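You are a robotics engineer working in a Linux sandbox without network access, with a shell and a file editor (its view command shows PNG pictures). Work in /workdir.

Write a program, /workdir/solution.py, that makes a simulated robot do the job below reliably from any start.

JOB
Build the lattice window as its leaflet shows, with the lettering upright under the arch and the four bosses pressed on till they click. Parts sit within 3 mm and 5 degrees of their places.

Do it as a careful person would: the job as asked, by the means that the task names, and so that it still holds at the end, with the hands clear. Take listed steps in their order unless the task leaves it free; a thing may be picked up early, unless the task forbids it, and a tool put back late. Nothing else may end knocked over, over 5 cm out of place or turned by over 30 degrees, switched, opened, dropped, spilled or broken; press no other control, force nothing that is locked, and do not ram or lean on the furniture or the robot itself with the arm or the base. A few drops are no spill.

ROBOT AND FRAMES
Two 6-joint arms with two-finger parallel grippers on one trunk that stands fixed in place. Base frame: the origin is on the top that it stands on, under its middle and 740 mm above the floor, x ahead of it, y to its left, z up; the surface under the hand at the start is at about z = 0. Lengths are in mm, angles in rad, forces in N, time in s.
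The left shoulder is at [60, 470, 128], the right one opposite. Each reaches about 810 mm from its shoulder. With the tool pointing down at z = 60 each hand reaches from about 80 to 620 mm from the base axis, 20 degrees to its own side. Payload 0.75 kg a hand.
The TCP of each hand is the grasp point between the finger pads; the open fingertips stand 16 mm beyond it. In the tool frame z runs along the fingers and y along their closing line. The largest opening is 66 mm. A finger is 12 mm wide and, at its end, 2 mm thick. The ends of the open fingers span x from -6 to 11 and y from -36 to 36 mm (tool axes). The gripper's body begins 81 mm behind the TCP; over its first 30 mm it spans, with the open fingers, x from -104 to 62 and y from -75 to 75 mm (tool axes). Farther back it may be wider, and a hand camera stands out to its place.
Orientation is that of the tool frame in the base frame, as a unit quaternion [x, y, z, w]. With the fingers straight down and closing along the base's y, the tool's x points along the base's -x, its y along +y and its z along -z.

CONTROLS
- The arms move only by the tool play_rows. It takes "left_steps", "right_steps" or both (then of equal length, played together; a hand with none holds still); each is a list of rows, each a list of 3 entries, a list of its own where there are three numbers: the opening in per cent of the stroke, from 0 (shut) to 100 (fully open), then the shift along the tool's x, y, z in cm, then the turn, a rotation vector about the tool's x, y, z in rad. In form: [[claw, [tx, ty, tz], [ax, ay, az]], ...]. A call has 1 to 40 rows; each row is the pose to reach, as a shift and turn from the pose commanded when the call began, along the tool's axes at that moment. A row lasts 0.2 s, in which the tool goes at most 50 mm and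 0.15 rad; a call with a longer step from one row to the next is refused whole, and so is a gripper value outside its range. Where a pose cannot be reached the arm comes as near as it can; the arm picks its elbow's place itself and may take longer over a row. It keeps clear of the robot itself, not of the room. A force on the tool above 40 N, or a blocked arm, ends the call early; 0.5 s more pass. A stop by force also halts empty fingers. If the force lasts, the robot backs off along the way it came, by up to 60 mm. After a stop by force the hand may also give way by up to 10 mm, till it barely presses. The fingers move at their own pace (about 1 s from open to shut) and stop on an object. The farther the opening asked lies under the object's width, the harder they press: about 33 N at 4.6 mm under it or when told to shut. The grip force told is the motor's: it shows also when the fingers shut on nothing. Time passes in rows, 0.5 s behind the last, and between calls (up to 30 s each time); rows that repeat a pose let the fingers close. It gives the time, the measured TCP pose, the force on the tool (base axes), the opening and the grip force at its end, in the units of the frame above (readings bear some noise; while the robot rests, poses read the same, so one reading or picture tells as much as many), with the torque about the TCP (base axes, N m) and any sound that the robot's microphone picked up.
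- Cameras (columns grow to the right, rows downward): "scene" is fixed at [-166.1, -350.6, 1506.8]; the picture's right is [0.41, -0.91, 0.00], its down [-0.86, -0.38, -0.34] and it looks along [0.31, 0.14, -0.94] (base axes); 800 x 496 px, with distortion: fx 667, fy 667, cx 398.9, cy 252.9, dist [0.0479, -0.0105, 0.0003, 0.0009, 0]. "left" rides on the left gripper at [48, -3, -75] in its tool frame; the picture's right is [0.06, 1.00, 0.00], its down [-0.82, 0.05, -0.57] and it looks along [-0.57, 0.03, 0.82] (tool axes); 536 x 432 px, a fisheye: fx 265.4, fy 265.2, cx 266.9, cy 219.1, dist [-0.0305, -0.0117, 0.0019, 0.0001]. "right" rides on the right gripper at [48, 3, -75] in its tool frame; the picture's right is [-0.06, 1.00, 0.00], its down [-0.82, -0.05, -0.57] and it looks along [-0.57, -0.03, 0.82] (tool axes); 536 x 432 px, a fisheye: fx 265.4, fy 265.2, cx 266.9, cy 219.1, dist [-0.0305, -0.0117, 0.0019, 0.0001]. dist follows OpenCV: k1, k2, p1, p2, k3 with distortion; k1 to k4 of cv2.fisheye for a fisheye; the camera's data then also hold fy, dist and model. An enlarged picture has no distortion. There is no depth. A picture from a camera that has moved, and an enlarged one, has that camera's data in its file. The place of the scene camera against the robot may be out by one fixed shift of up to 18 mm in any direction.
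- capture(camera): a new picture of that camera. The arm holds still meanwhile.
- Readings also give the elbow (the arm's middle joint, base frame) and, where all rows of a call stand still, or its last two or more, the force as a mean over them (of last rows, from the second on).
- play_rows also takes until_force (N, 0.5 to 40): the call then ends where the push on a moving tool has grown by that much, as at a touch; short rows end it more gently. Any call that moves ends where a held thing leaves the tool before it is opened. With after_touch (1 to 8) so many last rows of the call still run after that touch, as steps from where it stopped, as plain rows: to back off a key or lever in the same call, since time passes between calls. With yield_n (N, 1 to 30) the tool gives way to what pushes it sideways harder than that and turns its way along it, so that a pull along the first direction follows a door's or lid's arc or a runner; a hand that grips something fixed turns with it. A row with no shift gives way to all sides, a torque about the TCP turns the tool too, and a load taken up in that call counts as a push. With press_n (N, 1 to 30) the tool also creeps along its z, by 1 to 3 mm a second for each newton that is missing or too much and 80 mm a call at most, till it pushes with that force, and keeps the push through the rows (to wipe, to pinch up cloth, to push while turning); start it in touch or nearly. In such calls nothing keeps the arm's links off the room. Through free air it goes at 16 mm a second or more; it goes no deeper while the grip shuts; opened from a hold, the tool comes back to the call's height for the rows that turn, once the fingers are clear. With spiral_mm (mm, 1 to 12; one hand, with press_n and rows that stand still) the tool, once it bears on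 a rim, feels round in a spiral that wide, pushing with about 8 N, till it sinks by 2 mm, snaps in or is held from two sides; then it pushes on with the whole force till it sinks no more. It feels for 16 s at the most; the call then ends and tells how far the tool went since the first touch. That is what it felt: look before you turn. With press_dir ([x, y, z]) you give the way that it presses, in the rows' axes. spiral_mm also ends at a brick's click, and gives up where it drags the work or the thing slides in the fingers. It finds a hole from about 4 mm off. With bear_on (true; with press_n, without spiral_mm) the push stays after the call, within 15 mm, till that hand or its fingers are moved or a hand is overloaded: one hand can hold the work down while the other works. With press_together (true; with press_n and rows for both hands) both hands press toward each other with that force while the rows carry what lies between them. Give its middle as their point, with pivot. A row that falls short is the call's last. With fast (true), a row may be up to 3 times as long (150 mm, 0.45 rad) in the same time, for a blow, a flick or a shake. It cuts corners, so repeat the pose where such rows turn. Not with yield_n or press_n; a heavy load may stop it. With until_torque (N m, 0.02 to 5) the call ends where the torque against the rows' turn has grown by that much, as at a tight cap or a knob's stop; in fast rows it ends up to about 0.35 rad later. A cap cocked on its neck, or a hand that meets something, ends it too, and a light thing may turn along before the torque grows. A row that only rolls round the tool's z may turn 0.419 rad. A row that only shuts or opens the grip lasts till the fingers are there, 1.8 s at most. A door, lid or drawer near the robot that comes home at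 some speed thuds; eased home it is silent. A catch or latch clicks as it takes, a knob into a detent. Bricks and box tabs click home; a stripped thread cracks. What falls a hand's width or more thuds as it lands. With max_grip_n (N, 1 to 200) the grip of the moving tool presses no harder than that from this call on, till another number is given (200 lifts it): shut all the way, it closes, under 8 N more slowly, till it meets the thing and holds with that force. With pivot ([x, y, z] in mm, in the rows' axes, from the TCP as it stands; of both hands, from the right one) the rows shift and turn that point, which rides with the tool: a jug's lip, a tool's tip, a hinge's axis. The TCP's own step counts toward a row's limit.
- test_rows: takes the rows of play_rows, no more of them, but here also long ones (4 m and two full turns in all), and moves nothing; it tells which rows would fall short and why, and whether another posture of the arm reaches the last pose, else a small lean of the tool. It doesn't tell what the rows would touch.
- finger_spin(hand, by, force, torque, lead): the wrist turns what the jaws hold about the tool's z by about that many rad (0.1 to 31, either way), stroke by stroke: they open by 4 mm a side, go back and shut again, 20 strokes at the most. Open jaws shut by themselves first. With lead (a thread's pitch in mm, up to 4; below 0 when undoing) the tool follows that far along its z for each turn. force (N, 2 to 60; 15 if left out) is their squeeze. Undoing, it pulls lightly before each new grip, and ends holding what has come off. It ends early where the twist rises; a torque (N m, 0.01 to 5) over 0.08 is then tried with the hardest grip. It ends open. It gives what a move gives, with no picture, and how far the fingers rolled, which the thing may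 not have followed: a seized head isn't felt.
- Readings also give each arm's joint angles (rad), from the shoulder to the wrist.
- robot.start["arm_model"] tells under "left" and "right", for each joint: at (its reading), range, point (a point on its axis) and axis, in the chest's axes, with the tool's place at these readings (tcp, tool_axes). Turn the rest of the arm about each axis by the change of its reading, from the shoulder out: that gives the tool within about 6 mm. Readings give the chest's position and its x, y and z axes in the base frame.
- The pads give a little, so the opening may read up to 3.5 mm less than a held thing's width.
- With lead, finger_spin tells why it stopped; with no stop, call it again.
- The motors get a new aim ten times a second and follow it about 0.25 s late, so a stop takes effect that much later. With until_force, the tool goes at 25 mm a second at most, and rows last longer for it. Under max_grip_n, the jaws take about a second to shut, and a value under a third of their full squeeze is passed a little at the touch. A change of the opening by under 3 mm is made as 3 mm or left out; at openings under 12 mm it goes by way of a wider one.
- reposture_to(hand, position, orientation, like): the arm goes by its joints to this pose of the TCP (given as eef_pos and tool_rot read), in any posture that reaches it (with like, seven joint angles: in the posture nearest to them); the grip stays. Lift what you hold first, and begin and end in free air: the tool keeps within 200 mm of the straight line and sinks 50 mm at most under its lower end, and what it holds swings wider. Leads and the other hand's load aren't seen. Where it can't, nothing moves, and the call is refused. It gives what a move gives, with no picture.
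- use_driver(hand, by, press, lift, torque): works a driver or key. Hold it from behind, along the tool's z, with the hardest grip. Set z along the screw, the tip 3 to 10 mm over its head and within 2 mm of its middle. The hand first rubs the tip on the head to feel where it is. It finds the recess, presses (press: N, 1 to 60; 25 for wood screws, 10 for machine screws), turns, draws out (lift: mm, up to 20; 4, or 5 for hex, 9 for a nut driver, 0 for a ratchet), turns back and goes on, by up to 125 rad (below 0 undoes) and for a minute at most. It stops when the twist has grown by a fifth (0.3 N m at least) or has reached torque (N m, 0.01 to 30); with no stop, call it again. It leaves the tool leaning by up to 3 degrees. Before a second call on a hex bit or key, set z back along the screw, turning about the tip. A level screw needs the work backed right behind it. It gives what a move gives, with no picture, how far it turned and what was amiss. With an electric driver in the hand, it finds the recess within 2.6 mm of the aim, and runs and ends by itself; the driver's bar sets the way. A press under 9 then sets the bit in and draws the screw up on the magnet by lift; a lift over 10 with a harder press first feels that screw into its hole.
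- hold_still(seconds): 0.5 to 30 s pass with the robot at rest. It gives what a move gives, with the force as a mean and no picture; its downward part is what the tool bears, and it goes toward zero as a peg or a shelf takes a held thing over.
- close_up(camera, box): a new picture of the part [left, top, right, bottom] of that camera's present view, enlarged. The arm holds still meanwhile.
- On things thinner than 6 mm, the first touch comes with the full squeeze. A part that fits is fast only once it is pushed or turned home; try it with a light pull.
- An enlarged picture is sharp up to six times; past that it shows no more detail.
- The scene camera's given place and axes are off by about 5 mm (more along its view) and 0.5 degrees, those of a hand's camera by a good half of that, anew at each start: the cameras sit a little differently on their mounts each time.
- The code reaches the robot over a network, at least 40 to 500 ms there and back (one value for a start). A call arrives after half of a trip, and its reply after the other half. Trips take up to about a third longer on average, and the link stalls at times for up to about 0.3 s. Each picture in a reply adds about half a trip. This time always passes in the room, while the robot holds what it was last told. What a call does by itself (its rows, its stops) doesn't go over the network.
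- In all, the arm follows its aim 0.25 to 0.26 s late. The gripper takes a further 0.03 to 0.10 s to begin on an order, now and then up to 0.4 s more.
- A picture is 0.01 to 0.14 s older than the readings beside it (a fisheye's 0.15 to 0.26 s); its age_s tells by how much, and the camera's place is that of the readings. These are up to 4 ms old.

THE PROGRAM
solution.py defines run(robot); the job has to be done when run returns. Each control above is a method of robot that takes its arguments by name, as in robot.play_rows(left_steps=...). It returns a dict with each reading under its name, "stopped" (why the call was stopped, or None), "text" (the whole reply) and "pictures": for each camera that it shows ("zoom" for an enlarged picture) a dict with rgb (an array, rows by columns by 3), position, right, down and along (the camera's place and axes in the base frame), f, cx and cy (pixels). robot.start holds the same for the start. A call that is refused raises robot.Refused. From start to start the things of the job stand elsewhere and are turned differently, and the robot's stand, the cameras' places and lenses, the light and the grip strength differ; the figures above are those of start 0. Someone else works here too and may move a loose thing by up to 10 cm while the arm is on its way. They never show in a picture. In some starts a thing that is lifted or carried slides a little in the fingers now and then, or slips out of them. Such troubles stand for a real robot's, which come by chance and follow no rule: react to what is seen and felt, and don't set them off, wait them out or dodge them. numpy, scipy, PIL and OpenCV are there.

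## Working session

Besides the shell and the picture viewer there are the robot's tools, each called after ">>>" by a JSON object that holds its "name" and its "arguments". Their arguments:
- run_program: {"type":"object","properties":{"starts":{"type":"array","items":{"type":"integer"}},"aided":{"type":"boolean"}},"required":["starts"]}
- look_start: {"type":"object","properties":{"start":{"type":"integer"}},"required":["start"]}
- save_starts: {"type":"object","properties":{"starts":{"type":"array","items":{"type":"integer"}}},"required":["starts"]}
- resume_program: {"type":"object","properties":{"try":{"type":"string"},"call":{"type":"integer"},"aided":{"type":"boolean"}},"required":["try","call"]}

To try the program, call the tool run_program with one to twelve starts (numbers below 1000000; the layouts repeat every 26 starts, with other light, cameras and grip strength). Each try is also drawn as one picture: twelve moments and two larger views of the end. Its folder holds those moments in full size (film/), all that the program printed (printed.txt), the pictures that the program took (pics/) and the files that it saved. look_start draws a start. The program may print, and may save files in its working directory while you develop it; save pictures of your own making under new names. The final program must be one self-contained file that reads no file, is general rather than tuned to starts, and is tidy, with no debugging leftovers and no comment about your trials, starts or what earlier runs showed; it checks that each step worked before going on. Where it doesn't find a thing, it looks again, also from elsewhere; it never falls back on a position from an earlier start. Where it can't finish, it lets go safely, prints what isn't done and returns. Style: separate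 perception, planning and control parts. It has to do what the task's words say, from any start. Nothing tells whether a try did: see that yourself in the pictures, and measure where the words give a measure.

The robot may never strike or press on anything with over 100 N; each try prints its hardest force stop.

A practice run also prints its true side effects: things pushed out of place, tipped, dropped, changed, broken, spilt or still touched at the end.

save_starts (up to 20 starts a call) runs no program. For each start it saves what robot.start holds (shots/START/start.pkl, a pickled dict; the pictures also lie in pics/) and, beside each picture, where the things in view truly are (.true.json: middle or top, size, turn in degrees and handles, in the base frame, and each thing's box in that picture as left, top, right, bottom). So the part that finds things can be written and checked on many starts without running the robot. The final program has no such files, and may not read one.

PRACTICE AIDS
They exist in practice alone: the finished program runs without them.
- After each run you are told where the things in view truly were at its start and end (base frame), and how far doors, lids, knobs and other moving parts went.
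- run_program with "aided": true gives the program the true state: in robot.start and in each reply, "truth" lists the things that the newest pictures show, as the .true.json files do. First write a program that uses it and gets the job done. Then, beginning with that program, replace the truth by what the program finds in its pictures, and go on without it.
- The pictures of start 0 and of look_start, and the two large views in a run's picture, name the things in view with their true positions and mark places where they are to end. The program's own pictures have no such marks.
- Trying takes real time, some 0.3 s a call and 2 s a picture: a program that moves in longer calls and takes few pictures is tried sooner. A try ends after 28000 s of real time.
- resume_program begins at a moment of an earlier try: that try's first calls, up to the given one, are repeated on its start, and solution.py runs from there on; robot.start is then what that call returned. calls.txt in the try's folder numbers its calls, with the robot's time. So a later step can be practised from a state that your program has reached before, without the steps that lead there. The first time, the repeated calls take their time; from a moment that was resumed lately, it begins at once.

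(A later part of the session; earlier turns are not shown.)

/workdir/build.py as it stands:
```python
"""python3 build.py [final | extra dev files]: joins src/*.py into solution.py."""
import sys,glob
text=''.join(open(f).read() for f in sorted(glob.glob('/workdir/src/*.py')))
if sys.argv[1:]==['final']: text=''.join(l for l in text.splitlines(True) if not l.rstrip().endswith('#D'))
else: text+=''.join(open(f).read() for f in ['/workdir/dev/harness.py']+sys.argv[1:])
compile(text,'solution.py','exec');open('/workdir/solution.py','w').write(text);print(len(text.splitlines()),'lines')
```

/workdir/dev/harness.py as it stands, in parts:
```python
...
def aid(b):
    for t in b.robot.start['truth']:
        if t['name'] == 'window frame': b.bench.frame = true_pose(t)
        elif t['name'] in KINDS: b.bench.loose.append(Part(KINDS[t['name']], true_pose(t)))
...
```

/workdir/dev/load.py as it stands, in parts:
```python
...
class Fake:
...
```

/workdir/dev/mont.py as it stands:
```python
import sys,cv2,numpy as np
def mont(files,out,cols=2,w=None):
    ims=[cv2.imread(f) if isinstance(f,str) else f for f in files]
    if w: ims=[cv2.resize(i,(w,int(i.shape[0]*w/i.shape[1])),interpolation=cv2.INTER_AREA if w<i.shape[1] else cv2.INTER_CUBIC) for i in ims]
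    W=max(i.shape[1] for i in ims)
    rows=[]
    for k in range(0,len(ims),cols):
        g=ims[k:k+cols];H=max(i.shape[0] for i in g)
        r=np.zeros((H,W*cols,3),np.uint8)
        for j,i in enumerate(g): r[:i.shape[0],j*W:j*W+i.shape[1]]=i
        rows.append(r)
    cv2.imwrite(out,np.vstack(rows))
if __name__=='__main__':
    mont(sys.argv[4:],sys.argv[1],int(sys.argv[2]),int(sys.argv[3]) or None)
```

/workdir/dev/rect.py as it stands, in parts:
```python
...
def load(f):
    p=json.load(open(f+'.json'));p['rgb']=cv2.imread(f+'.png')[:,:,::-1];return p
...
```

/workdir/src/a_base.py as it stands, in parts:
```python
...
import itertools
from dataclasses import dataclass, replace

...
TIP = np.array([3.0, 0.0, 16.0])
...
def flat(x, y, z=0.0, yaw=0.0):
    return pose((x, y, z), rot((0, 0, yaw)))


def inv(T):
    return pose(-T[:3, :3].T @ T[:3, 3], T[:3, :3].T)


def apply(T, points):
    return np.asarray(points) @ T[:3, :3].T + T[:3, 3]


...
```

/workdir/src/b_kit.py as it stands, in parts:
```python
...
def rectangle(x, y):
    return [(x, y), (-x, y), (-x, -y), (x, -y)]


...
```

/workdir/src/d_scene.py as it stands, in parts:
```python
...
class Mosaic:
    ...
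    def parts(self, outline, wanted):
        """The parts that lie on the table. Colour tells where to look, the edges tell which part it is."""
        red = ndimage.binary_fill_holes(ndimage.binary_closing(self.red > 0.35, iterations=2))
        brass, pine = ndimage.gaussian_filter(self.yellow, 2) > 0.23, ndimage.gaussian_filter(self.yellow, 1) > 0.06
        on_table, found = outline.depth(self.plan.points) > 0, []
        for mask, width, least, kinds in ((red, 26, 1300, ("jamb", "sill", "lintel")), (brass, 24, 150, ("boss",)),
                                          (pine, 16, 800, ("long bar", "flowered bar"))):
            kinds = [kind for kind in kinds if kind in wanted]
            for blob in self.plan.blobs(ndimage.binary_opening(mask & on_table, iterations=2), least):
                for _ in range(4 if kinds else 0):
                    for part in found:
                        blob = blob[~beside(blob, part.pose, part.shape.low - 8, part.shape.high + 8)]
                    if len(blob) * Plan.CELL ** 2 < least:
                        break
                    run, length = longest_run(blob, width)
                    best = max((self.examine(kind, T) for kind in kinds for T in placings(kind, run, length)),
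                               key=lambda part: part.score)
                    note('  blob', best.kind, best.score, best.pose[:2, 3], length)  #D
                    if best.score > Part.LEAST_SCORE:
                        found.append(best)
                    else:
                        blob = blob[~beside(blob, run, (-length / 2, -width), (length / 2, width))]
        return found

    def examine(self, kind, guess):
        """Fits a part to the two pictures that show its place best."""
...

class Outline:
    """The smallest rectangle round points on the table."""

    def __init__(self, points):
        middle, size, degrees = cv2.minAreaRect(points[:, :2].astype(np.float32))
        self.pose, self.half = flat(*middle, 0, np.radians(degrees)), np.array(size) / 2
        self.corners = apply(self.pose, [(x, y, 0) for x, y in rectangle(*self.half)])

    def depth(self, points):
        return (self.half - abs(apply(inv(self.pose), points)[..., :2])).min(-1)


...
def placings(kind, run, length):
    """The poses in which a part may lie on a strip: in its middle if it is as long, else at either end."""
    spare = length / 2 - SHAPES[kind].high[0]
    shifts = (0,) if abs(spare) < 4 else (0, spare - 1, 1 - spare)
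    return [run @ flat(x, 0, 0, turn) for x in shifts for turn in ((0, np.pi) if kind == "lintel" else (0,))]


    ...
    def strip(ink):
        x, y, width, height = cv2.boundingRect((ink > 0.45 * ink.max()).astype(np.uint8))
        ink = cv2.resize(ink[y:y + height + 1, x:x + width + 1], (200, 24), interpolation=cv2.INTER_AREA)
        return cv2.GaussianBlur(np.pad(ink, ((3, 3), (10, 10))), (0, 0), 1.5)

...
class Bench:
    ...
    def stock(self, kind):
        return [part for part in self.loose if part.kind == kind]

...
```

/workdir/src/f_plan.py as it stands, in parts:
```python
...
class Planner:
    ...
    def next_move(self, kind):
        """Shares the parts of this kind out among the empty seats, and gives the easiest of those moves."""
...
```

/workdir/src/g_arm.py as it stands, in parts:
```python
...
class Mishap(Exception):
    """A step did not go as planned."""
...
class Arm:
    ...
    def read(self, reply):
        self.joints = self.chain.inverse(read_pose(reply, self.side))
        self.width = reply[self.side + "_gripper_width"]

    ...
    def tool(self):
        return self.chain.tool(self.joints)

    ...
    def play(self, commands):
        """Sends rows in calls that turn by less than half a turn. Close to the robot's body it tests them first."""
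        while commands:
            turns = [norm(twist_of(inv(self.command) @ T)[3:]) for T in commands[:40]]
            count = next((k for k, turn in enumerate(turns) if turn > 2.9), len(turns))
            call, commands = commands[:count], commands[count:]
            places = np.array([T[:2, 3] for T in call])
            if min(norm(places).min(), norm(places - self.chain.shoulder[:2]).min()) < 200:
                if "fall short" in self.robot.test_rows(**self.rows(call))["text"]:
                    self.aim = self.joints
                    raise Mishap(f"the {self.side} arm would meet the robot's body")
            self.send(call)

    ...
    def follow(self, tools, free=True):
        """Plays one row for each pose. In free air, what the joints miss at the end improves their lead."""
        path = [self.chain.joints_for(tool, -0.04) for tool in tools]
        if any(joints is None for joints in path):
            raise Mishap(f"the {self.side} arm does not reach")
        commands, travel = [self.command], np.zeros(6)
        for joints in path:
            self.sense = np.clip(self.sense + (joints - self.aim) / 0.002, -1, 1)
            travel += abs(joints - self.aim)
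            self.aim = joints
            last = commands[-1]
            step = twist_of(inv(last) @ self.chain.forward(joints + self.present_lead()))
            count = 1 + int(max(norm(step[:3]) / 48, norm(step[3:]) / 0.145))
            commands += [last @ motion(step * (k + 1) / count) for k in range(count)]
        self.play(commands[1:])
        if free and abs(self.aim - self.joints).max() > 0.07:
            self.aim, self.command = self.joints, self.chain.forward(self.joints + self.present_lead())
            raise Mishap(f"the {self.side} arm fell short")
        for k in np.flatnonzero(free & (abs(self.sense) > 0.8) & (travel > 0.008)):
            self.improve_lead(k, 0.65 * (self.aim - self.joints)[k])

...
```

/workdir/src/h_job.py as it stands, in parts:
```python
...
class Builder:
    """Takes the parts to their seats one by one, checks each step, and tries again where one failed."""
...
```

```bash
cd /workdir; python3 - <<'E'
p='/workdir/src/g_arm.py';s=open(p).read()
s=s.replace('''                    self.aim = self.joints
                    raise Mishap(f"the {self.side} arm would''','''                    raise Mishap(f"the {self.side} arm would''')
s=s.replace('''        self.play(commands[1:])
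''','''        try:
            self.play(commands[1:])
        except Mishap:
            self.aim = self.joints
            raise
''')
open(p,'w').write(s)
p='/workdir/src/d_scene.py';s=open(p).read()
s=s.replace('''                    best = max((self.examine(kind, T) for kind in kinds for T in placings(kind, run, length)),
                               key=lambda part: part.score)
''','''                    best = max((self.examine(kind, T) for kind in kinds for T in placings(kind, run, length)), key=score_of)
                    best = max(best, *(self.examine(best.kind, best.pose @ flat(x, 0)) for x in (-12, 12)), key=score_of)
''')
s=s.replace('''class Outline:''','''def score_of(finding):
    return finding.score


class Outline:''')
open(p,'w').write(s)
E
cat > dev/t6.py <<'E'
from load import *
for s in map(int,sys.argv[1:]):
    b=Builder(Fake(s));aid(b);t=time.time();out=[];B=b.bench
    if B.frame is None:B.frame=flat(320,-100,0,-np.pi/2)
    B.outline=Outline(B.frame[:3,3]+[(32+x,y,0) for x,y in rectangle(415,660)])
    for kind,seats in B.empty.items():
        while seats:
            m=b.planner.next_move(kind) if B.stock(kind) else None
            if m is None: out.append(kind+' NONE');break
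            out.append(f"{m.part.kind[:2]}{m.side[0].upper()}{'>' if m.seat is None else ''}{m.cost:.0f}"+(f"(o{abs(apply(m.grip.tool,TIP)[0]):.0f},l{np.arccos(-m.grip.tool[2,2]):.2f})" if m.grip.cost>1.5 else ''))
            if m.seat is None:m.part.pose=m.goal
            else:B.loose.remove(m.part);seats.remove(m.seat);B.assembly.members.append((m.part.shape,inv(B.frame)@m.goal))
            if len(out)>30:break
    print(s,len(out),f'{time.time()-t:.0f}s',' '.join(out),flush=True)
E
python3 build.py; cd dev; export OMP_NUM_THREADS=1; (python3 t6.py $(seq 0 12) > /tmp/a.txt 2>&1 & python3 t6.py $(seq 13 25) > /tmp/b.txt 2>&1; wait); cat /tmp/a.txt /tmp/b.txt
```

```text
1768 lines
0 16 9s loR1 loL1 loL2 flR0 flR0 flR0 flR0 jaR0 jaR0 siL2 liL>5 liR0 boR0 boR0 boR0 boR1
1 17 13s loL0 loL0 loL0 flR0 flL0 flR0 flR0 jaR0 jaR>5 jaL0 siL0 liL1 boR0 boR0 boL4(o0,l0.40) boR>5 boL0
2 18 15s loL0 loL0 loL2 flR0 flR0 flR1 flR>5 flL0 jaR0 jaR>6 jaL0 siL0 liL0 boR0 boR0 boL2 boR>5 boL0
3 16 9s loR1 loL1 loL2 flR0 flR0 flR0 flR1 jaR0 jaR0 siL1 liL>5 liR0 boR0 boR0 boR0 boR1
4 17 14s loL0 loL0 loL1 flR0 flR0 flR2 flR2 jaR0 jaR>5 jaL0 siL0 boR>0 liL1 boR0 boR0 boL2 boR2
5 17 9s loL0 loL0 loL3 flL1 flR1 flL4(o55,l0.15) flR>5 flL0 jaR0 jaR>7 jaL0 siL0 liL0 boR0 boL1 boR1 boL5(o0,l0.40)
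6 20 23s loL0 loL0 loL1 flR1 flL1 flR>5 flL0 flR>5 flL0 jaR0 jaR>5 jaL0 siL0 boL>0 liL0 boR0 boL0 boR1 boR>5 boL0
7 19 25s loL0 loL0 loL1 flR0 flR0 flR0 flR2 jaR0 jaR>5 jaL0 siL0 boR>1 liL1 boR0 boR0 boR>5 boL0 boR>5 boL0
8 16 9s loR0 loL2 loL2 flR0 flR0 flR0 flR4 jaR0 jaR0 siL1 liL>5 liR0 boR0 boR0 boR0 boR1
9 18 19s loL0 loL0 loL1 flR0 flR0 flR0 flR2 jaR0 jaR>5 jaL0 siL0 boL>1 liL1 boL0 boR0 boR0 boR>5 boL0
10 18 20s loL0 loL0 loL0 flR0 flR0 flR0 flR2 jaR0 jaR>5 jaL0 siL1 liL1 boR0 boR0 boR>5 boL0 boR>5 boL0
11 18 14s loL0 loL0 loL0 flL0 flR1 flR>5 flL0 flR>5 flL0 jaR0 jaR>7 jaL1 siL0 liL0 boL0 boR0 boL1 boR3
12 17 13s loR0 loL1 loL2 flR0 flR0 flR0 flR1 jaR0 jaR0 siL2 liL>5 boR>0 liR0 boR0 boR0 boR0 boR1
13 17 15s loL0 loL0 loL0 flR0 flR0 flR0 flL1 jaR0 jaR>5 jaL0 siL0 liL1 boR0 boR0 boL0 boR>5 boL0
14 16 9s loL0 loL0 loL2 flR0 flR0 flR0 flR2 jaR0 jaR>6 jaL0 siL0 liL1 boR0 boR0 boL2 boL3(o0,l0.40)
15 19 19s loL0 loL1 loL1 flL0 flR1 flL4(o55,l0.15) flR>5 flL0 jaR0 jaR>5 jaL0 siL0 boL>0 boL>0 liL0 boR0 boL0 boL0 boR1
16 17 15s loL0 loL0 loL0 flR0 flR0 flR0 flR2 jaR0 jaR>5 jaL0 siL0 liL1 boR0 boR0 boL2 boR>5 boL0
17 17 14s loL0 loL0 loL0 flR0 flR0 flR0 flL4(o55,l0.15) jaR0 jaR>5 jaL0 siL0 liL1 boR0 boR0 boR2 boR>5 boL0
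18 20 19s loL0 loL0 loL0 flR1 flL3 flR>5 flL0 flR>5 flL0 jaR0 jaR>6 jaL0 siL1 liL0 boR0 boR1 boR>5 boL0 boR>6 boL0
19 17 13s loL0 loL0 loL0 flR0 flR0 flR0 flR2 jaR0 jaR>5 jaL0 siL0 liL2 boR0 boR0 boR2 boR>5 boL0
20 18 20s loL0 loL0 loR0 flR0 flR0 flR0 flL2 jaR0 jaR>5 jaL0 siL0 boL>1 liL1 boL0 boR0 boR0 boR>5 boL0
21 17 14s loR1 loL2 loL2 flR0 flR0 flR0 flR0 jaR0 jaR0 siL2 liL>5 boR>0 liR0 boR0 boR0 boR0 boR1
22 18 11s loL0 loL0 loL3 flL0 flR1 flR>5 flL0 flR>5 flL0 jaR0 jaR>5 jaL0 siL0 liL0 boR0 boL1 boR1 boL3(o0,l0.40)
23 18 18s loL0 loL0 loL1 flR0 flR0 flR1 flR2 jaR0 jaR>5 jaL0 siL0 boR>0 liL1 boR0 boR0 boL2 boR>5 boL0
24 18 19s loL0 loL0 loL2 flR0 flR0 flL1 flR1 jaR0 jaR>8 jaL0 siL0 boR>0 liL0 boR0 boR0 boL3(o0,l0.40) boR>5 boL0
25 17 9s loL0 loL0 loL0 flR0 flR1 flR4(o55,l0.15) flR>5 flL0 jaR0 jaR>5 jaL0 siL0 liL0 boR0 boR0 boL1 boR4(o0,l0.40)
```

>>> {"name": "run_program", "arguments": {"starts": [26,31,32,50]}}

```text
start 26: the program ran to its end; ended at 1189 s after 567 calls; force stops 0; side effects: win lintel is still touched; picture: runs/012_start26/film.png
truly, at the start (base frame, mm): long lattice bar middle [141.0, 124.0, 8.0], turned 99.0 degrees; long lattice bar middle [235.0, 265.0, 8.0], turned -63.0 degrees; long lattice bar middle [315.0, 143.0, 8.0], turned 90.0 degrees; flowered lattice bar middle [265.0, -320.0, 8.0], turned 12.0 degrees; flowered lattice bar middle [123.0, -134.0, 8.0], turned 155.0 degrees; flowered lattice bar middle [480.0, -147.0, 8.0], turned -107.0 degrees; flowered lattice bar middle [270.0, -408.0, 8.0], turned -2.0 degrees; window jamb middle [294.0, -473.0, 8.0], turned -6.0 degrees; window jamb middle [198.0, -631.0, 8.0], turned -63.0 degrees; window sill middle [383.0, 245.0, 8.0], turned 92.0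 degrees; arched lintel middle [448.0, 253.0, 8.0], turned -88.0 degrees; corner boss middle [552.0, -470.0, 8.0], turned 141.0 degrees; corner boss middle [349.0, -619.0, 8.0], turned -49.0 degrees; corner boss middle [390.0, -332.0, 8.0], turned -71.0 degrees; corner boss middle [456.0, -566.0, 8.0], turned -36.0 degrees
truly, at the end (base frame, mm): long lattice bar middle [358.0, -101.0, 14.0], turned 90.0 degrees; long lattice bar middle [283.0, -101.0, 14.0], turned 90.0 degrees; long lattice bar middle [320.0, -101.0, 14.0], turned 90.0 degrees; flowered lattice bar middle [320.0, -157.0, 14.0], turned 0.0 degrees; flowered lattice bar middle [320.0, -82.0, 14.0], turned 0.0 degrees; flowered lattice bar middle [321.0, -44.0, 14.0], turned -180.0 degrees; flowered lattice bar middle [320.0, -120.0, 14.0], turned 180.0 degrees; window jamb middle [321.0, 3.0, 30.0], turned 0.0 degrees; window jamb middle [320.0, -204.0, 30.0], turned -1.0 degrees; window sill middle [237.0, -100.0, 30.0], turned -90.0 degrees; arched lintel middle [146.0, 7.0, 32.0], turned -88.0 degrees; corner boss middle [552.0, -470.0, 8.0], turned 141.0 degrees; corner boss middle [349.0, -619.0, 8.0], turned -49.0 degrees; corner boss middle [390.0, -332.0, 8.0], turned -71.0 degrees; corner boss middle [456.0, -566.0, 8.0], turned -36.0 degrees; window frame middle [320.0, -101.0, 24.0], turned -90.0 degrees
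Trying again, since the long bar is not where it was.
Trying again, since the right arm was stopped: stopped in row 7 (right hand): the held thing left the tool; the commanded pose is now the measured one.
Trying again, since the right arm was stopped: stopped in row 7 (right hand): the held thing left the tool; the commanded pose is now the measured one.
ne 1681, in run
    builder.stand_back()
    ~~~~~~~~~~~~~~~~~~^^
  File "solution.py", line 1666, in stand_back
    with suppress(Mishap):
         ^^^^^^^^
NameError: name 'suppress' is not defined

start 31: the program ran to its end; ended at 648 s after 332 calls; force stops 0; side effects: win bar4 is still touched; picture: runs/012_start31/film.png
truly, at the start (base frame, mm): long lattice bar middle [138.0, 104.0, 8.0], turned 76.0 degrees; long lattice bar middle [231.0, 525.0, 8.0], turned 117.0 degrees; long lattice bar middle [311.0, 366.0, 8.0], turned 86.0 degrees; flowered lattice bar middle [300.0, -88.0, 8.0], turned -7.0 degrees; flowered lattice bar middle [302.0, -182.0, 8.0], turned 166.0 degrees; flowered lattice bar middle [74.0, -64.0, 8.0], turned -87.0 degrees; flowered lattice bar middle [415.0, -126.0, 8.0], turned 95.0 degrees; window jamb middle [291.0, -257.0, 8.0], turned 3.0 degrees; window jamb middle [219.0, -365.0, 8.0], turned -17.0 degrees; window sill middle [378.0, 410.0, 8.0], turned -90.0 degrees; arched lintel middle [439.0, 444.0, 8.0], turned -88.0 degrees; corner boss middle [475.0, 80.0, 8.0], turned -148.0 degrees; corner boss middle [374.0, -406.0, 8.0], turned -64.0 degrees; corner boss middle [458.0, -55.0, 8.0], turned 97.0 degrees; corner boss middle [602.0, -222.0, 8.0], turned -56.0 degrees; window frame middle [320.0, 100.0, 24.0], turned -90.0 degrees
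truly, at the end (base frame, mm): long lattice bar middle [282.0, 100.0, 14.0], turned 90.0 degrees; long lattice bar middle [359.0, 100.0, 14.0], turned 90.0 degrees; long lattice bar middle [321.0, 100.0, 14.0], turned 90.0 degrees; flowered lattice bar middle [320.0, 157.0, 14.0], turned -180.0 degrees; flowered lattice bar middle [321.0, 43.0, 14.0], turned 0.0 degrees; flowered lattice bar middle [321.0, 119.0, 14.0], turned 0.0 degrees; flowered lattice bar middle [127.0, -2.0, 37.0], turned 89.0 degrees; window jamb middle [291.0, -257.0, 8.0], turned 3.0 degrees; window jamb middle [219.0, -365.0, 8.0], turned -17.0 degrees; window sill middle [378.0, 410.0, 8.0], turned -90.0 degrees; arched lintel middle [439.0, 444.0, 8.0], turned -88.0 degrees; corner boss middle [475.0, 80.0, 8.0], turned -148.0 degrees; corner boss middle [374.0, -406.0, 8.0], turned -64.0 degrees; corner boss middle [458.0, -55.0, 8.0], turned 97.0 degrees; corner boss middle [602.0, -222.0, 8.0], turned -56.0 degrees; window frame middle [320.0, 100.0, 24.0], turned -90.0 degrees
Trying again, since the fingers do not get down beside the flowered bar.
ne 1681, in run
    builder.stand_back()
    ~~~~~~~~~~~~~~~~~~^^
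  File "solution.py", line 1666, in stand_back
    with suppress(Mishap):
         ^^^^^^^^
NameError: name 'suppress' is not defined

start 32: the program ran to its end; ended at 530 s after 266 calls; force stops 0; side effects: win bar2 is still touched; picture: runs/012_start32/film.png
truly, at the start (base frame, mm): long lattice bar middle [238.0, 395.0, 8.0], turned -91.0 degrees; long lattice bar middle [289.0, 371.0, 8.0], turned 77.0 degrees; long lattice bar middle [124.0, 269.0, 8.0], turned 46.0 degrees; flowered lattice bar middle [316.0, -50.0, 8.0], turned -3.0 degrees; flowered lattice bar middle [226.0, -105.0, 8.0], turned 14.0 degrees; flowered lattice bar middle [292.0, -279.0, 8.0], turned -175.0 degrees; flowered lattice bar middle [302.0, -448.0, 8.0], turned -28.0 degrees; window jamb middle [482.0, -398.0, 8.0], turned -94.0 degrees; window jamb middle [299.0, -342.0, 8.0], turned 8.0 degrees; window sill middle [390.0, 441.0, 8.0], turned -84.0 degrees; arched lintel middle [539.0, 449.0, 8.0], turned -114.0 degrees; corner boss middle [477.0, -190.0, 8.0], turned 104.0 degrees; corner boss middle [539.0, -197.0, 8.0], turned -74.0 degrees; corner boss middle [424.0, -94.0, 8.0], turned -135.0 degrees; window frame middle [320.0, 100.0, 24.0], turned -90.0 degrees; window leaflet middle [626.0, 58.0, 133.0], turned -87.0 degrees
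truly, at the end (base frame, mm): long lattice bar middle [320.0, 99.0, 14.0], turned -90.0 degrees; long lattice bar middle [283.0, 98.0, 14.0], turned 90.0 degrees; long lattice bar middle [359.0, 98.0, 14.0], turned 90.0 degrees; flowered lattice bar middle [320.0, 118.0, 14.0], turned -180.0 degrees; flowered lattice bar middle [130.0, -3.0, 34.0], turned 90.0 degrees; flowered lattice bar middle [292.0, -279.0, 8.0], turned -175.0 degrees; flowered lattice bar middle [320.0, 41.0, 14.0], turned -180.0 degrees; window jamb middle [482.0, -398.0, 8.0], turned -94.0 degrees; window jamb middle [299.0, -342.0, 8.0], turned 8.0 degrees; window sill middle [390.0, 441.0, 8.0], turned -84.0 degrees; arched lintel middle [539.0, 449.0, 8.0], turned -114.0 degrees; corner boss middle [454.0, 45.0, 8.0], turned -154.0 degrees; corner boss middle [477.0, -190.0, 8.0], turned 104.0 degrees; corner boss middle [539.0, -197.0, 8.0], turned -74.0 degrees; corner boss middle [424.0, -94.0, 8.0], turned -135.0 degrees; window frame middle [320.0, 99.0, 24.0], turned -90.0 degrees
ne 1681, in run
    builder.stand_back()
    ~~~~~~~~~~~~~~~~~~^^
  File "solution.py", line 1666, in stand_back
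    with suppress(Mishap):
         ^^^^^^^^
NameError: name 'suppress' is not defined

start 50: the program ran to its end; ended at 766 s after 398 calls; force stops 0; side effects: win jamb1 is still touched; picture: runs/012_start50/film.png
truly, at the start (base frame, mm): long lattice bar middle [223.0, 385.0, 8.0], turned -91.0 degrees; long lattice bar middle [60.0, 193.0, 8.0], turned -34.0 degrees; long lattice bar middle [288.0, 412.0, 8.0], turned 90.0 degrees; flowered lattice bar middle [255.0, -140.0, 8.0], turned 0.0 degrees; flowered lattice bar middle [403.0, -5.0, 8.0], turned 84.0 degrees; flowered lattice bar middle [297.0, -276.0, 8.0], turned -9.0 degrees; flowered lattice bar middle [492.0, -272.0, 8.0], turned -35.0 degrees; window jamb middle [167.0, -333.0, 8.0], turned 6.0 degrees; window jamb middle [273.0, -489.0, 8.0], turned 39.0 degrees; window sill middle [369.0, 395.0, 8.0], turned 79.0 degrees; arched lintel middle [489.0, 437.0, 8.0], turned 93.0 degrees; corner boss middle [388.0, -151.0, 8.0], turned 1.0 degrees; corner boss middle [325.0, -192.0, 8.0], turned -123.0 degrees; corner boss middle [327.0, -101.0, 8.0], turned -9.0 degrees; corner boss middle [141.0, -164.0, 8.0], turned 6.0 degrees; window frame middle [270.0, 50.0, 24.0], turned -90.0 degrees
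truly, at the end (base frame, mm): long lattice bar middle [308.0, 49.0, 14.0], turned -90.0 degrees; long lattice bar middle [232.0, 49.0, 14.0], turned -90.0 degrees; long lattice bar middle [270.0, 49.0, 14.0], turned 90.0 degrees; flowered lattice bar middle [270.0, -8.0, 14.0], turned 0.0 degrees; flowered lattice bar middle [271.0, 106.0, 14.0], turned 0.0 degrees; flowered lattice bar middle [269.0, 30.0, 14.0], turned 0.0 degrees; flowered lattice bar middle [271.0, 69.0, 14.0], turned 180.0 degrees; window jamb middle [131.0, -22.0, 35.0], turned 90.0 degrees; window jamb middle [270.0, -54.0, 30.0], turned 0.0 degrees; window sill middle [369.0, 395.0, 8.0], turned 79.0 degrees; arched lintel middle [489.0, 437.0, 8.0], turned 93.0 degrees; corner boss middle [388.0, -151.0, 8.0], turned 1.0 degrees; corner boss middle [325.0, -192.0, 8.0], turned -123.0 degrees; corner boss middle [327.0, -101.0, 8.0], turned -9.0 degrees; window frame middle [270.0, 49.0, 24.0], turned -90.0 degrees; window leaflet middle [561.0, 19.0, 133.0], turned -92.0 degrees
Trying again, since the fingers do not get down beside the flowered bar.
ne 1681, in run
    builder.stand_back()
    ~~~~~~~~~~~~~~~~~~^^
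  File "solution.py", line 1666, in stand_back
    with suppress(Mishap):
         ^^^^^^^^
NameError: name 'suppress' is not defined
```

```bash
cd /workdir; sed -i 's/^from dataclasses import/from contextlib import suppress\nfrom dataclasses import/' src/a_base.py; cat >> build.py <<'E'
import dis,builtins,types
ns={'__name__':'__main__'};code=compile(text,'solution.py','exec');exec(code,ns)
def walk(c):
    for i in dis.get_instructions(c):
        if i.opname=='LOAD_GLOBAL' and i.argval not in ns and not hasattr(builtins,i.argval): print('UNDEFINED',i.argval,c.co_name)
    for k in c.co_consts:
        if isinstance(k,types.CodeType): walk(k)
walk(code)
E
python3 build.py; grep -n -B7 -A5 MISHAP runs/012_start26/notes.txt | cut -c1-170 | cut -d- -f2-; for s in 31 50; do grep -B9 -A0 MISHAP runs/012_start$s/notes.txt | cut -c1-150; done
```

```text
1769 lines
135   peck [-0.5 0.4 10.4 2.1 -1.6 -2.9]
136   down [ 0.1 -0.4 -0.3 1.9 -1.8 1.3]
141   frame 0.71 848.50 [ 0.1 0.1 0.3 0.5 -0.3 -2.7]
141  SEATED 0.90 220.45 [ 0.1 -0.1 -0.6 1.6 -1.8 -1.9]
142 CHECKPOINT t 321.40 cpu 57.18
142 MOVE long bar left 1.33 seat 0 from [228.1 253.6] to [ 261.6 -113.6] grip 38.00 0.15
145   part 0.01 240.00 [-1.8 -0.7 0.1 0. -0. -5.2]
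77:145 MISHAP the long bar is not where it was
151   blob lintel 0.75 [430.4 232.6] 296.00
151   blob sill 0.81 [376. 227.2] 262.00
151   blob long bar 0.72 [246.6 319.1] 276.69
151   blob long bar 0.74 [305.5 127.5] 210.00
151   blob flowered bar 0.28 [272. 17.8] 96.18
-
343 MOVE flowered bar right 0.78 seat 2 from [ 238. -420.4] to [ 298.8 -134.2] grip -19.00 0.00
345   part 0.87 203.00 [ 0.7 0.5 -0.6 -0. -1.2 2.8]
346    appr [0.7 0.1] 0.89 0.22 0.63 [-6.8 -1. -0.9 10.6 -1.7 -6.5]
347   part 0.83 191.00 [ 0.1 -0.3 0.2 0. 0.8 0.7]
348   at grip [-0.2 -1.8 -1. 1.4 -1.4 -0.1]
349   width 11.00 [-0.3 -1.6 -0.8 1.4 -1.4 -0.1]
350    TEXT stopped in row 7 (right hand): the held thing left the tool; the commanded pose is now the measured one
254:350 MISHAP the right arm was stopped: stopped in row 7 (right hand): the held thing left the tool; the commanded pose is now the measured one
360   blob boss 0.90 [ 516.8 -495.4] 28.26
360   blob boss 0.84 [ 416.5 -587.2] 25.60
360   blob boss 0.76 [ 361.2 -350.5] 24.32
360   blob boss 0.84 [ 307.8 -635.5] 26.00
360   blob flowered bar 0.29 [ 460.4 -178.1] 80.45
-
463    appr [2.5 0.1] 2.78 0.21 0.75 [ 2.1 2.1 -4. 11.8 -0.4 -6.2]
464    appr [0.5 2.1] 2.20 1.11 1.23 [ 6.3 -8.6 2.8 2.4 5.1 2.4]
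465    appr [0.3 0.2] 0.44 -0.45 -0.39 [ 2. 0.3 1.5 0.1 -3.2 -0.3]
466   part 0.88 635.00 [ 0. -0.1 0.5 -1. 0.6 1.2]
467   at grip [-0.5 -1.1 0. -0.6 -0.6 0.6]
468   width 25.50 [-0.6 -1.4 0.5 0.5 1.1 1.6]
469    TEXT stopped in row 7 (right hand): the held thing left the tool; the commanded pose is now the measured one
355:469 MISHAP the right arm was stopped: stopped in row 7 (right hand): the held thing left the tool; the commanded pose is now the measured one
479   blob jamb 0.81 [ 154.8 -639.7] 127.53
479   blob boss 0.91 [ 516.7 -494.8] 29.12
479   blob boss 0.90 [ 513.6 -496. ] 20.88
479   blob boss 0.91 [ 513.4 -496.2] 18.97
479   blob boss 0.90 [ 513.4 -496.1] 18.97
269    appr [-0.1 -0.3] 0.50 -3.95 -3.70 [ 1.3 8.6 -3.4 -3.1 -0.9 1.7]
270    appr [-0.5 1. ] 1.47 -6.23 -5.57 [ 0.2 10.1 0.2 0.6 1.5 0.2]
271    appr [-0.9 1.5] 2.11 -7.73 -7.04 [ 2.4 10.4 4.9 -4.7 -0.9 1.5]
272    appr [-0. 0.5] 0.80 -4.80 -4.43 [-0.2 8.2 -0.3 -0.1 -0.1 8. ]
273    appr [0.3 0.2] 0.44 -4.37 -4.07 [-0.8 8.3 -1.8 0.7 -0.9 3.2]
274    appr [-1.4 1.1] 1.91 -5.98 -5.65 [ 2.5 2.8 14.2 -2.1 -10. 3.7]
275    appr [-0. 0.] 0.37 -1.01 -0.69 [-2.2 1.9 -1.1 6.6 0.4 2.7]
276   part 0.73 245.00 [ 0.1 0.2 0.1 -0.4 2. 1. ]
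277   at grip [-2.4 -0.4 -8.8 9.3 -1.3 0.6]
277 MISHAP the fingers do not get down beside the flowered bar
290   part 0.79 226.00 [-0.3 0.4 -1. 0. -1.1 5.8]
291    appr [-1.8 -1. ] 2.17 -2.72 -2.35 [ 2.7 6.9 -4.6 2.1 4. 1.9]
292    appr [-1.1 -0.6] 1.33 -6.00 -5.75 [ 2.6 7.7 4.9 -2. -8.1 1.4]
293    appr [-1.6 0.8] 2.08 -4.90 -4.17 [ 0.4 7.4 1.1 2.5 3.9 -0.7]
294    appr [-0.1 0.4] 0.63 -3.65 -3.16 [-0.5 9.8 -7.3 0.2 6.1 -1.1]
295    appr [-0.8 1.2] 1.73 -7.97 -7.24 [-0.5 10.4 5.6 0.5 -3.5 -0.4]
296    appr [ 0.7 -0. ] 0.79 -0.46 -0.22 [ 0.3 3.9 -6.3 -4.4 3.2 1.6]
297   part 0.78 226.00 [-0.1 -0. -0.1 0. 0.9 -0.5]
298   at grip [ -0.9 1.8 -8.2 -12.6 -6.1 1.9]
298 MISHAP the fingers do not get down beside the flowered bar
```

```bash
cd /workdir; cat > dev/lg.py <<'E'
"""lg.py RUNDIR first last: command lead / miss per call"""
from load import *
L,_=pickle.load(open('/workdir/runs/'+sys.argv[1]+'/log.pkl','rb'));np.set_printoptions(precision=0,suppress=True);prev=None
for r in L:
    if int(sys.argv[2])<=r['call']<=int(sys.argv[3]):
        print(r['call'],'daim',(r['aim']-prev['aim'])*1e3,'lead',(r['cmd']-r['aim'])*1e3,'cmd-q',(r['cmd']-r['q'])*1e3,'sense',r['sense']*9,'F',np.array(r['force']))
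    prev=r
E
python3 dev/lg.py 012_start31 262 277 | tr -s ' '; grep -E "^2[56][0-9] MOVE" runs/012_start31/notes.txt;  python3 dev/lg.py 012_start50 288 298 | tr -s ' '; grep -E "^28[0-9] MOVE" runs/012_start50/notes.txt
```

```text
264 daim [-1163. -1144. 1215. -18. -74. 1982.] lead [ 109. 57. -35. 5. -47. -185.] cmd-q [ 7. -17. 6. -15. 5. 13.] sense [-9. -9. 9. -9. 9. 9.] F [11. 1. 3.]
265 daim [0. 0. 0. 0. 0. 0.] lead [ -2. -38. 16. 4. -0. 9.] cmd-q [ 12. -15. 3. -13. 2. 17.] sense [-9. -9. 9. -9. 9. 9.] F [11. -0. 4.]
266 daim [ 1329. 1148. -1236. -117. -4. 1161.] lead [ 4. -2. 6. -7. -7. 4.] cmd-q [ 2. -15. 31. 4. -21. 3.] sense [ 9. 2. 9. -9. -9. 9.] F [ 2. -4. 4.]
268 daim [ 1. 8. 152. -2. -159. 21.] lead [ 1. 11. 23. 0. -16. 3.] cmd-q [ -3. 1. 18. 3. -13. 3.] sense [-9. 9. 9. -9. -9. 5.] F [ 2. -8. 5.]
269 daim [0. 0. 0. 0. 0. 0.] lead [ -2. 5. 19. 2. -14. 3.] cmd-q [ -3. -4. 23. 5. -13. 1.] sense [-9. 9. 9. -9. -9. 5.] F [ 2. -7. 5.]
270 daim [0. 0. 0. 0. 0. 0.] lead [ -3. -1. 22. 4. -13. 3.] cmd-q [ -3. -11. 21. 4. -15. 3.] sense [-9. 9. 9. -9. -9. 5.] F [ 2. -8. 4.]
271 daim [0. 0. 0. 0. 0. 0.] lead [ -3. -8. 21. 4. -14. 3.] cmd-q [ -5. -18. 16. 9. -13. 2.] sense [-9. 9. 9. -9. -9. 5.] F [ 5. -15. 3.]
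272 daim [0. 0. 0. 0. 0. 0.] lead [ -4. -14. 18. 7. -14. 3.] cmd-q [ -4. -23. 19. 7. -13. -5.] sense [-9. 9. 9. -9. -9. 5.] F [ 5. -17. 2.]
273 daim [0. 0. 0. 0. 0. 0.] lead [ -4. -20. 18. 7. -13. 3.] cmd-q [ -3. -28. 20. 6. -13. -0.] sense [-9. 9. 9. -9. -9. 5.] F [ 5. -20. 2.]
274 daim [0. 0. 0. 0. 0. 0.] lead [ -4. -25. 20. 7. -13. 3.] cmd-q [ -6. -28. 5. 9. -3. -1.] sense [-9. 9. 9. -9. -9. 5.] F [ 7. -25. 1.]
275 daim [0. 0. 0. 0. 0. 0.] lead [ -5. -27. 10. 8. -6. 3.] cmd-q [ -3. -29. 11. 1. -7. 0.] sense [-9. 9. 9. -9. -9. 5.] F [ 7. -23. 0.]
277 daim [ 0. 15. 36. -1. -50. 7.] lead [ -4. -28. 11. 4. -7. 4.] cmd-q [ -2. -17. 17. 1. -14. 8.] sense [-8. 9. 9. -9. -9. 9.] F [ 4. -15. 3.]
263 MOVE flowered bar left 4.39 seat 0 from [291.9 -77.3] to [310.1 167.8] grip 55.00 0.15
288 daim [ 831. 1248. -1364. 87. 124. -829.] lead [ 7. 7. -25. 1. 22. 11.] cmd-q [ 1. 2. 1. 3. 0. -4.] sense [ 9. -9. 9. -9. -9. 9.] F [-18. 22. -5.]
289 daim [0. 0. 0. 0. 0. 0.] lead [ 7. -22. 7. 1. -10. 11.] cmd-q [ 2. -35. 31. 1. -15. -3.] sense [ 9. -9. 9. -9. -9. 9.] F [ 15. -18. 4.]
291 daim [ 1. -5. 176. 0. -172. 7.] lead [ 1. 3. 22. 1. -13. -1.] cmd-q [ -2. -4. 27. -1. -17. -3.] sense [-9. 9. 9. -9. -9. -9.] F [ 4. -6. 5.]
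292 daim [0. 0. 0. 0. 0. 0.] lead [ -1. -2. 25. -1. -16. -3.] cmd-q [-3. -9. 20. 1. -8. -4.] sense [-9. 9. 9. -9. -9. -9.] F [ 8. -11. 4.]
293 daim [0. 0. 0. 0. 0. 0.] lead [ -2. -7. 22. 1. -11. -3.] cmd-q [ -3. -14. 21. -2. -15. -3.] sense [-9. 9. 9. -9. -9. -9.] F [-1. 1. 1.]
294 daim [0. 0. 0. 0. 0. 0.] lead [ -3. -12. 21. -1. -13. -3.] cmd-q [ -2. -21. 29. -1. -19. -2.] sense [-9. 9. 9. -9. -9. -9.] F [ 0. -2. 1.]
295 daim [0. 0. 0. 0. 0. 0.] lead [ -2. -18. 26. -1. -17. -2.] cmd-q [ -2. -28. 21. -1. -14. -2.] sense [-9. 9. 9. -9. -9. -9.] F [-1. 1. -2.]
296 daim [0. 0. 0. 0. 0. 0.] lead [ -2. -25. 23. -1. -15. -2.] cmd-q [ -2. -29. 29. 3. -18. -4.] sense [-9. 9. 9. -9. -9. -9.] F [-5. 5. -2.]
298 daim [ 0. 12. 42. 0. -54. 0.] lead [ -2. -27. 27. 2. -17. -3.] cmd-q [ -2. -18. 35. 7. -22. -1.] sense [-9. 9. 9. -9. -9. -8.] F [ 7. -9. 3.]
286 MOVE flowered bar left 5.34 seat 0 from [408. -19.3] to [274.8 92.6] grip 19.00 0.00
```

```bash
cd /workdir; cat > dev/st.py <<'E'
"""st.py RUN: statistics from notes"""
import sys,glob,re,numpy as np
np.set_printoptions(precision=2,suppress=True,linewidth=200)
vec=lambda l:[np.array(m.split(),float) for m in re.findall(r'\[([^\]]*)\]',l)]
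A=[];G=[];H=[];S=[];W=[]
for d in sorted(glob.glob(f'/workdir/runs/{sys.argv[1]}*')):
    out=[];na=0
    for l in open(d+'/notes.txt'):
        w=l.split()
        if len(w)<2: continue
        if w[1]=='MOVE': out.append([w[2][:2]+('>' if 'None' in l else ''),0,'']);kind=w[2]
        if w[1]=='appr': na+=1
        if w[1]=='hover': out[-1][1]+=1;H.append(vec(l)[0])
        if w[1]=='at': G.append(vec(l)[0])
        if w[1]=='MISHAP': out[-1][2]='!'+w[0]
        if w[1]=='SEATED': S.append((kind,float(w[2]),*vec(l)[0]))
        if w[1]=='held' and (abs(vec(l)[0][[0,2]]).max()>3.5 or abs(vec(l)[0][4])>45): W.append(d[-8:]+' '+l.strip())
    print(d.split('start')[1],'appr',na,' '.join(f'{a}{b or ""}{c}' for a,b,c in out))
print('hover sd',np.std(H,0),'mean',np.mean(H,0),len(H));print('grip mean',np.mean(G,0)[:3],'sd',np.std(G,0)[:3],'max',np.abs(G).max(0)[:3])
for k in dict.fromkeys(s[0] for s in S):
    a=np.array([s[1:] for s in S if s[0]==k]);print(k,len(a),'score>=',a[:,0].min(),'z',a[:,3].min(),a[:,3].max(),'pitch',abs(a[:,5]).max(),'xy',abs(a[:,1:3]).max())
if len(sys.argv)>2: print('\n'.join(W))
E
python3 dev/st.py 012 w; grep -c . runs/012*/notes.txt; grep -h lettering runs/012*/notes.txt; ls -l --time-style=full-iso runs/012_start*/solution.py runs/012_start*/film.png | cut -c30-
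```

```text
26 appr 160 lo1 lo!145 lo2 lo4 fl1 fl1 fl!350 fl1 fl2 ja1 ja!469 ja2 si1 li>
31 appr 80 lo1 lo1 lo3 fl1 fl2 fl!277 fl1 fl>
32 appr 66 lo1 lo1 lo2 fl2 fl1 fl>
50 appr 107 lo1 lo1 lo3 fl2 fl2 fl1 fl!298 fl1 ja2 ja>
hover sd [0.64 0.68 3.32 3.81 3.18 2.75] mean [ 0.13  0.07 20.23 -0.03 -0.45 -0.09] 45
grip mean [-0.31 -0.13 -0.42] sd [0.88 0.82 2.2 ] max [2.4 1.8 8.8]
long 12 score>= 0.79 z -0.6 2.8 pitch 27.2 xy 1.6
flowered 13 score>= 0.68 z -0.1 1.4 pitch 14.0 xy 1.0
jamb 3 score>= 0.87 z 0.0 0.9 pitch 4.9 xy 0.9
sill 1 score>= 0.87 z 1.3 1.3 pitch 9.5 xy 1.1
_start26 411   held 0.88 0.86 171.15 [ 0.1 -0.1 1.6 -0.2 -46.8 -5.2]
runs/012_start26/notes.txt:467
runs/012_start31/notes.txt:269
runs/012_start32/notes.txt:221
runs/012_start50/notes.txt:331
521   lettering 0.38
524   lettering 0.41
603 1970-01-01 00:00:00.000000000 +0000 runs/012_start26/film.png
925 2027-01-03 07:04:17.695551065 +0000 runs/012_start26/solution.py
264 1970-01-01 00:00:00.000000000 +0000 runs/012_start31/film.png
925 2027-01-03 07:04:17.379141250 +0000 runs/012_start31/solution.py
571 1970-01-01 00:00:00.000000000 +0000 runs/012_start32/film.png
925 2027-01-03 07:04:18.698351623 +0000 runs/012_start32/solution.py
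339 1970-01-01 00:00:00.000000000 +0000 runs/012_start50/film.png
925 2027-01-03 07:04:17.379081039 +0000 runs/012_start50/solution.py
```

```bash
cd /workdir; for s in 26 31 50; do awk '/MOVE/{n++} /MOVE flow/{exit} n>=3' runs/012_start$s/notes.txt | grep -E "MOVE|hover|peck|down|SEATED|held|frame" | cut -c1-110 | tail -22; done
```

```text
212   held 0.76 0.76 191.75 [-0.7 -0.4 0.3 -0.1 4. -0.5]
214   held 0.71 0.72 184.75 [ 0.3 0.2 0.1 -4.4 -1. -0.3]
220   frame 0.71 450.99 [-0.2 0.1 0.2 0.4 -1.1 -1.9]
221   held 0.83 0.83 182.65 [ 0.8 -0. 0.6 0. -10.2 -0.8]
229   hover [ 0.7 -1.5 21.2 -6.9 2. 0.7]
230   peck [ -0.8 -2.2 19.3 -10.9 9.3 -0.9]
241   frame 0.70 424.21 [-0.1 0. 0.2 -0.5 -1.3 -1.3]
242   held 0.82 0.82 172.45 [ -0.7 -0.2 -2.3 -2.3 -36.8 1.4]
250   hover [ 2.2 0.1 13.4 -1.2 -10.8 -0. ]
251   peck [ 1.4 -0.6 13.1 -3.7 -7.9 2.9]
252   down [-0. -0.5 7.8 -7.5 5.1 -2.2]
257   frame 0.71 448.98 [ 0.2 0.4 0.1 -0.9 0.9 -1.8]
258   held 0.82 0.82 196.80 [ 0.2 0.2 -1.3 -2.5 -37.5 -3.4]
259   hover [ 0.4 -0. 19.7 -5.8 -2. 0.1]
260   peck [ 0.7 -1. 14.6 -6.9 2.4 -2. ]
265   frame 0.70 451.94 [ 0. 0.3 -0.1 0.1 -0.6 -1.4]
266   held 0.77 0.80 191.70 [ 1.1 0. 0.4 7.5 -6. 3.1]
274   hover [-0.7 0.2 19.2 -7.7 1.2 -5.2]
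275   peck [-0. -0.6 13. -1.4 -2.1 -0.5]
276   down [ 0.2 -0.8 0.9 -2.2 -0.3 -0.3]
281   frame 0.74 857.20 [ 0.2 0.6 0. -1.2 -0.1 -3.8]
281  SEATED 0.90 206.35 [ 0.6 -0.4 0.8 -0.4 -10.8 -0.8]
132 MOVE long bar left 4.28 seat 2 from [219.2 535.3] to [348.4 111. ] grip -38.00 0.00
146   held 0.63 0.63 148.00 [-0.2 -0.5 0.1 -3.5 3.9 -5.2]
149   held 0.71 0.71 114.00 [ 0.4 0.2 1. 2.7 -11.6 -1. ]
154   frame 0.68 358.34 [-0.4 -0.1 -0.3 -2.9 -0.1 2.2]
155   held 0.75 0.75 141.00 [ 0.1 -0.1 0.5 -0.5 -3.2 1.8]
161   hover [ 0.2 -0.3 18.8 0.2 -0.9 -1.9]
162   peck [-0.7 -1. 14.7 -6.5 6.5 -2.8]
166   frame 0.71 355.19 [ 0. 0.3 -0.3 -2. -0.6 1.7]
167   held 0.75 0.75 141.00 [ 0. 0.1 -0. -1. 2.3 3.1]
172   hover [-0.2 -0.2 19.4 -3. 1. 1.6]
173   peck [-0.3 -0.3 13.2 -4.2 2.6 0.7]
174   down [-0.4 -0.4 9.9 -5.3 6.9 0.1]
178   frame 0.69 354.70 [ 0.2 0.3 -0. -2.5 0.6 1.4]
179   held 0.76 0.76 144.00 [-0.5 0. -1.7 3. 44.1 0.1]
182   hover [ 0.8 0.2 18.9 -5. 1.3 -2.2]
183   peck [ 1. 0.4 11.1 0.7 -4.4 -2.8]
184   down [-0.2 -0.4 0.4 -0.4 -2.6 -1.2]
189   frame 0.71 645.81 [ 0.2 0.5 -0.2 -0.4 -1.4 1. ]
189  SEATED 0.89 236.85 [ 0.4 -0.4 2.1 4.6 -23.9 -0.7]
133 MOVE long bar left 1.13 seat 2 from [227.2 371.2] to [312.7 35.5] grip -38.00 0.00
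146   held 0.61 0.62 150.00 [ 0.1 -0.2 -0.9 -0.1 24.7 3. ]
148   held 0.67 0.68 128.15 [ 0.6 0.1 1.5 1.6 -32.8 -1.7]
150   frame 0.62 367.05 [-0.7 0.1 -0.1 -1.4 -0.9 2.7]
151   held 0.80 0.79 141.05 [ 0.1 -0.1 0.7 2.5 -3.4 -0.7]
157   hover [ 0.1 0.4 19.3 -5.7 0.7 2.8]
158   peck [-0.7 -0.1 15. -8. 9.2 -1.3]
162   frame 0.61 371.90 [-0.5 0.1 0. -1.3 -1.2 -0.1]
163   held 0.81 0.81 141.75 [ 0.1 0.1 0.8 -1.2 -20. 1.4]
171   hover [ 0.1 0.3 18.9 5.5 4.7 -0.4]
172   peck [-0.8 -0.9 13.9 0. 5. -1.1]
176   frame 0.61 370.83 [-0.3 0.1 -0.1 1. -1. 0.4]
177   held 0.80 0.80 140.05 [-0. -0.1 0.1 -1.1 0.7 -1. ]
180   hover [ 0.5 -0. 19.1 5. 1.3 -3.1]
181   peck [ 1.1 -0.1 10.9 -1.7 0.7 5.2]
182   down [ 1.1 -0.1 0.4 -1. 1. 4.7]
187   frame 0.62 648.50 [-0.3 -0. 0.1 -0.8 1.5 0.2]
187  SEATED 0.82 159.35 [ 1.4 -0.1 1.7 1.3 -14.7 2.4]
```

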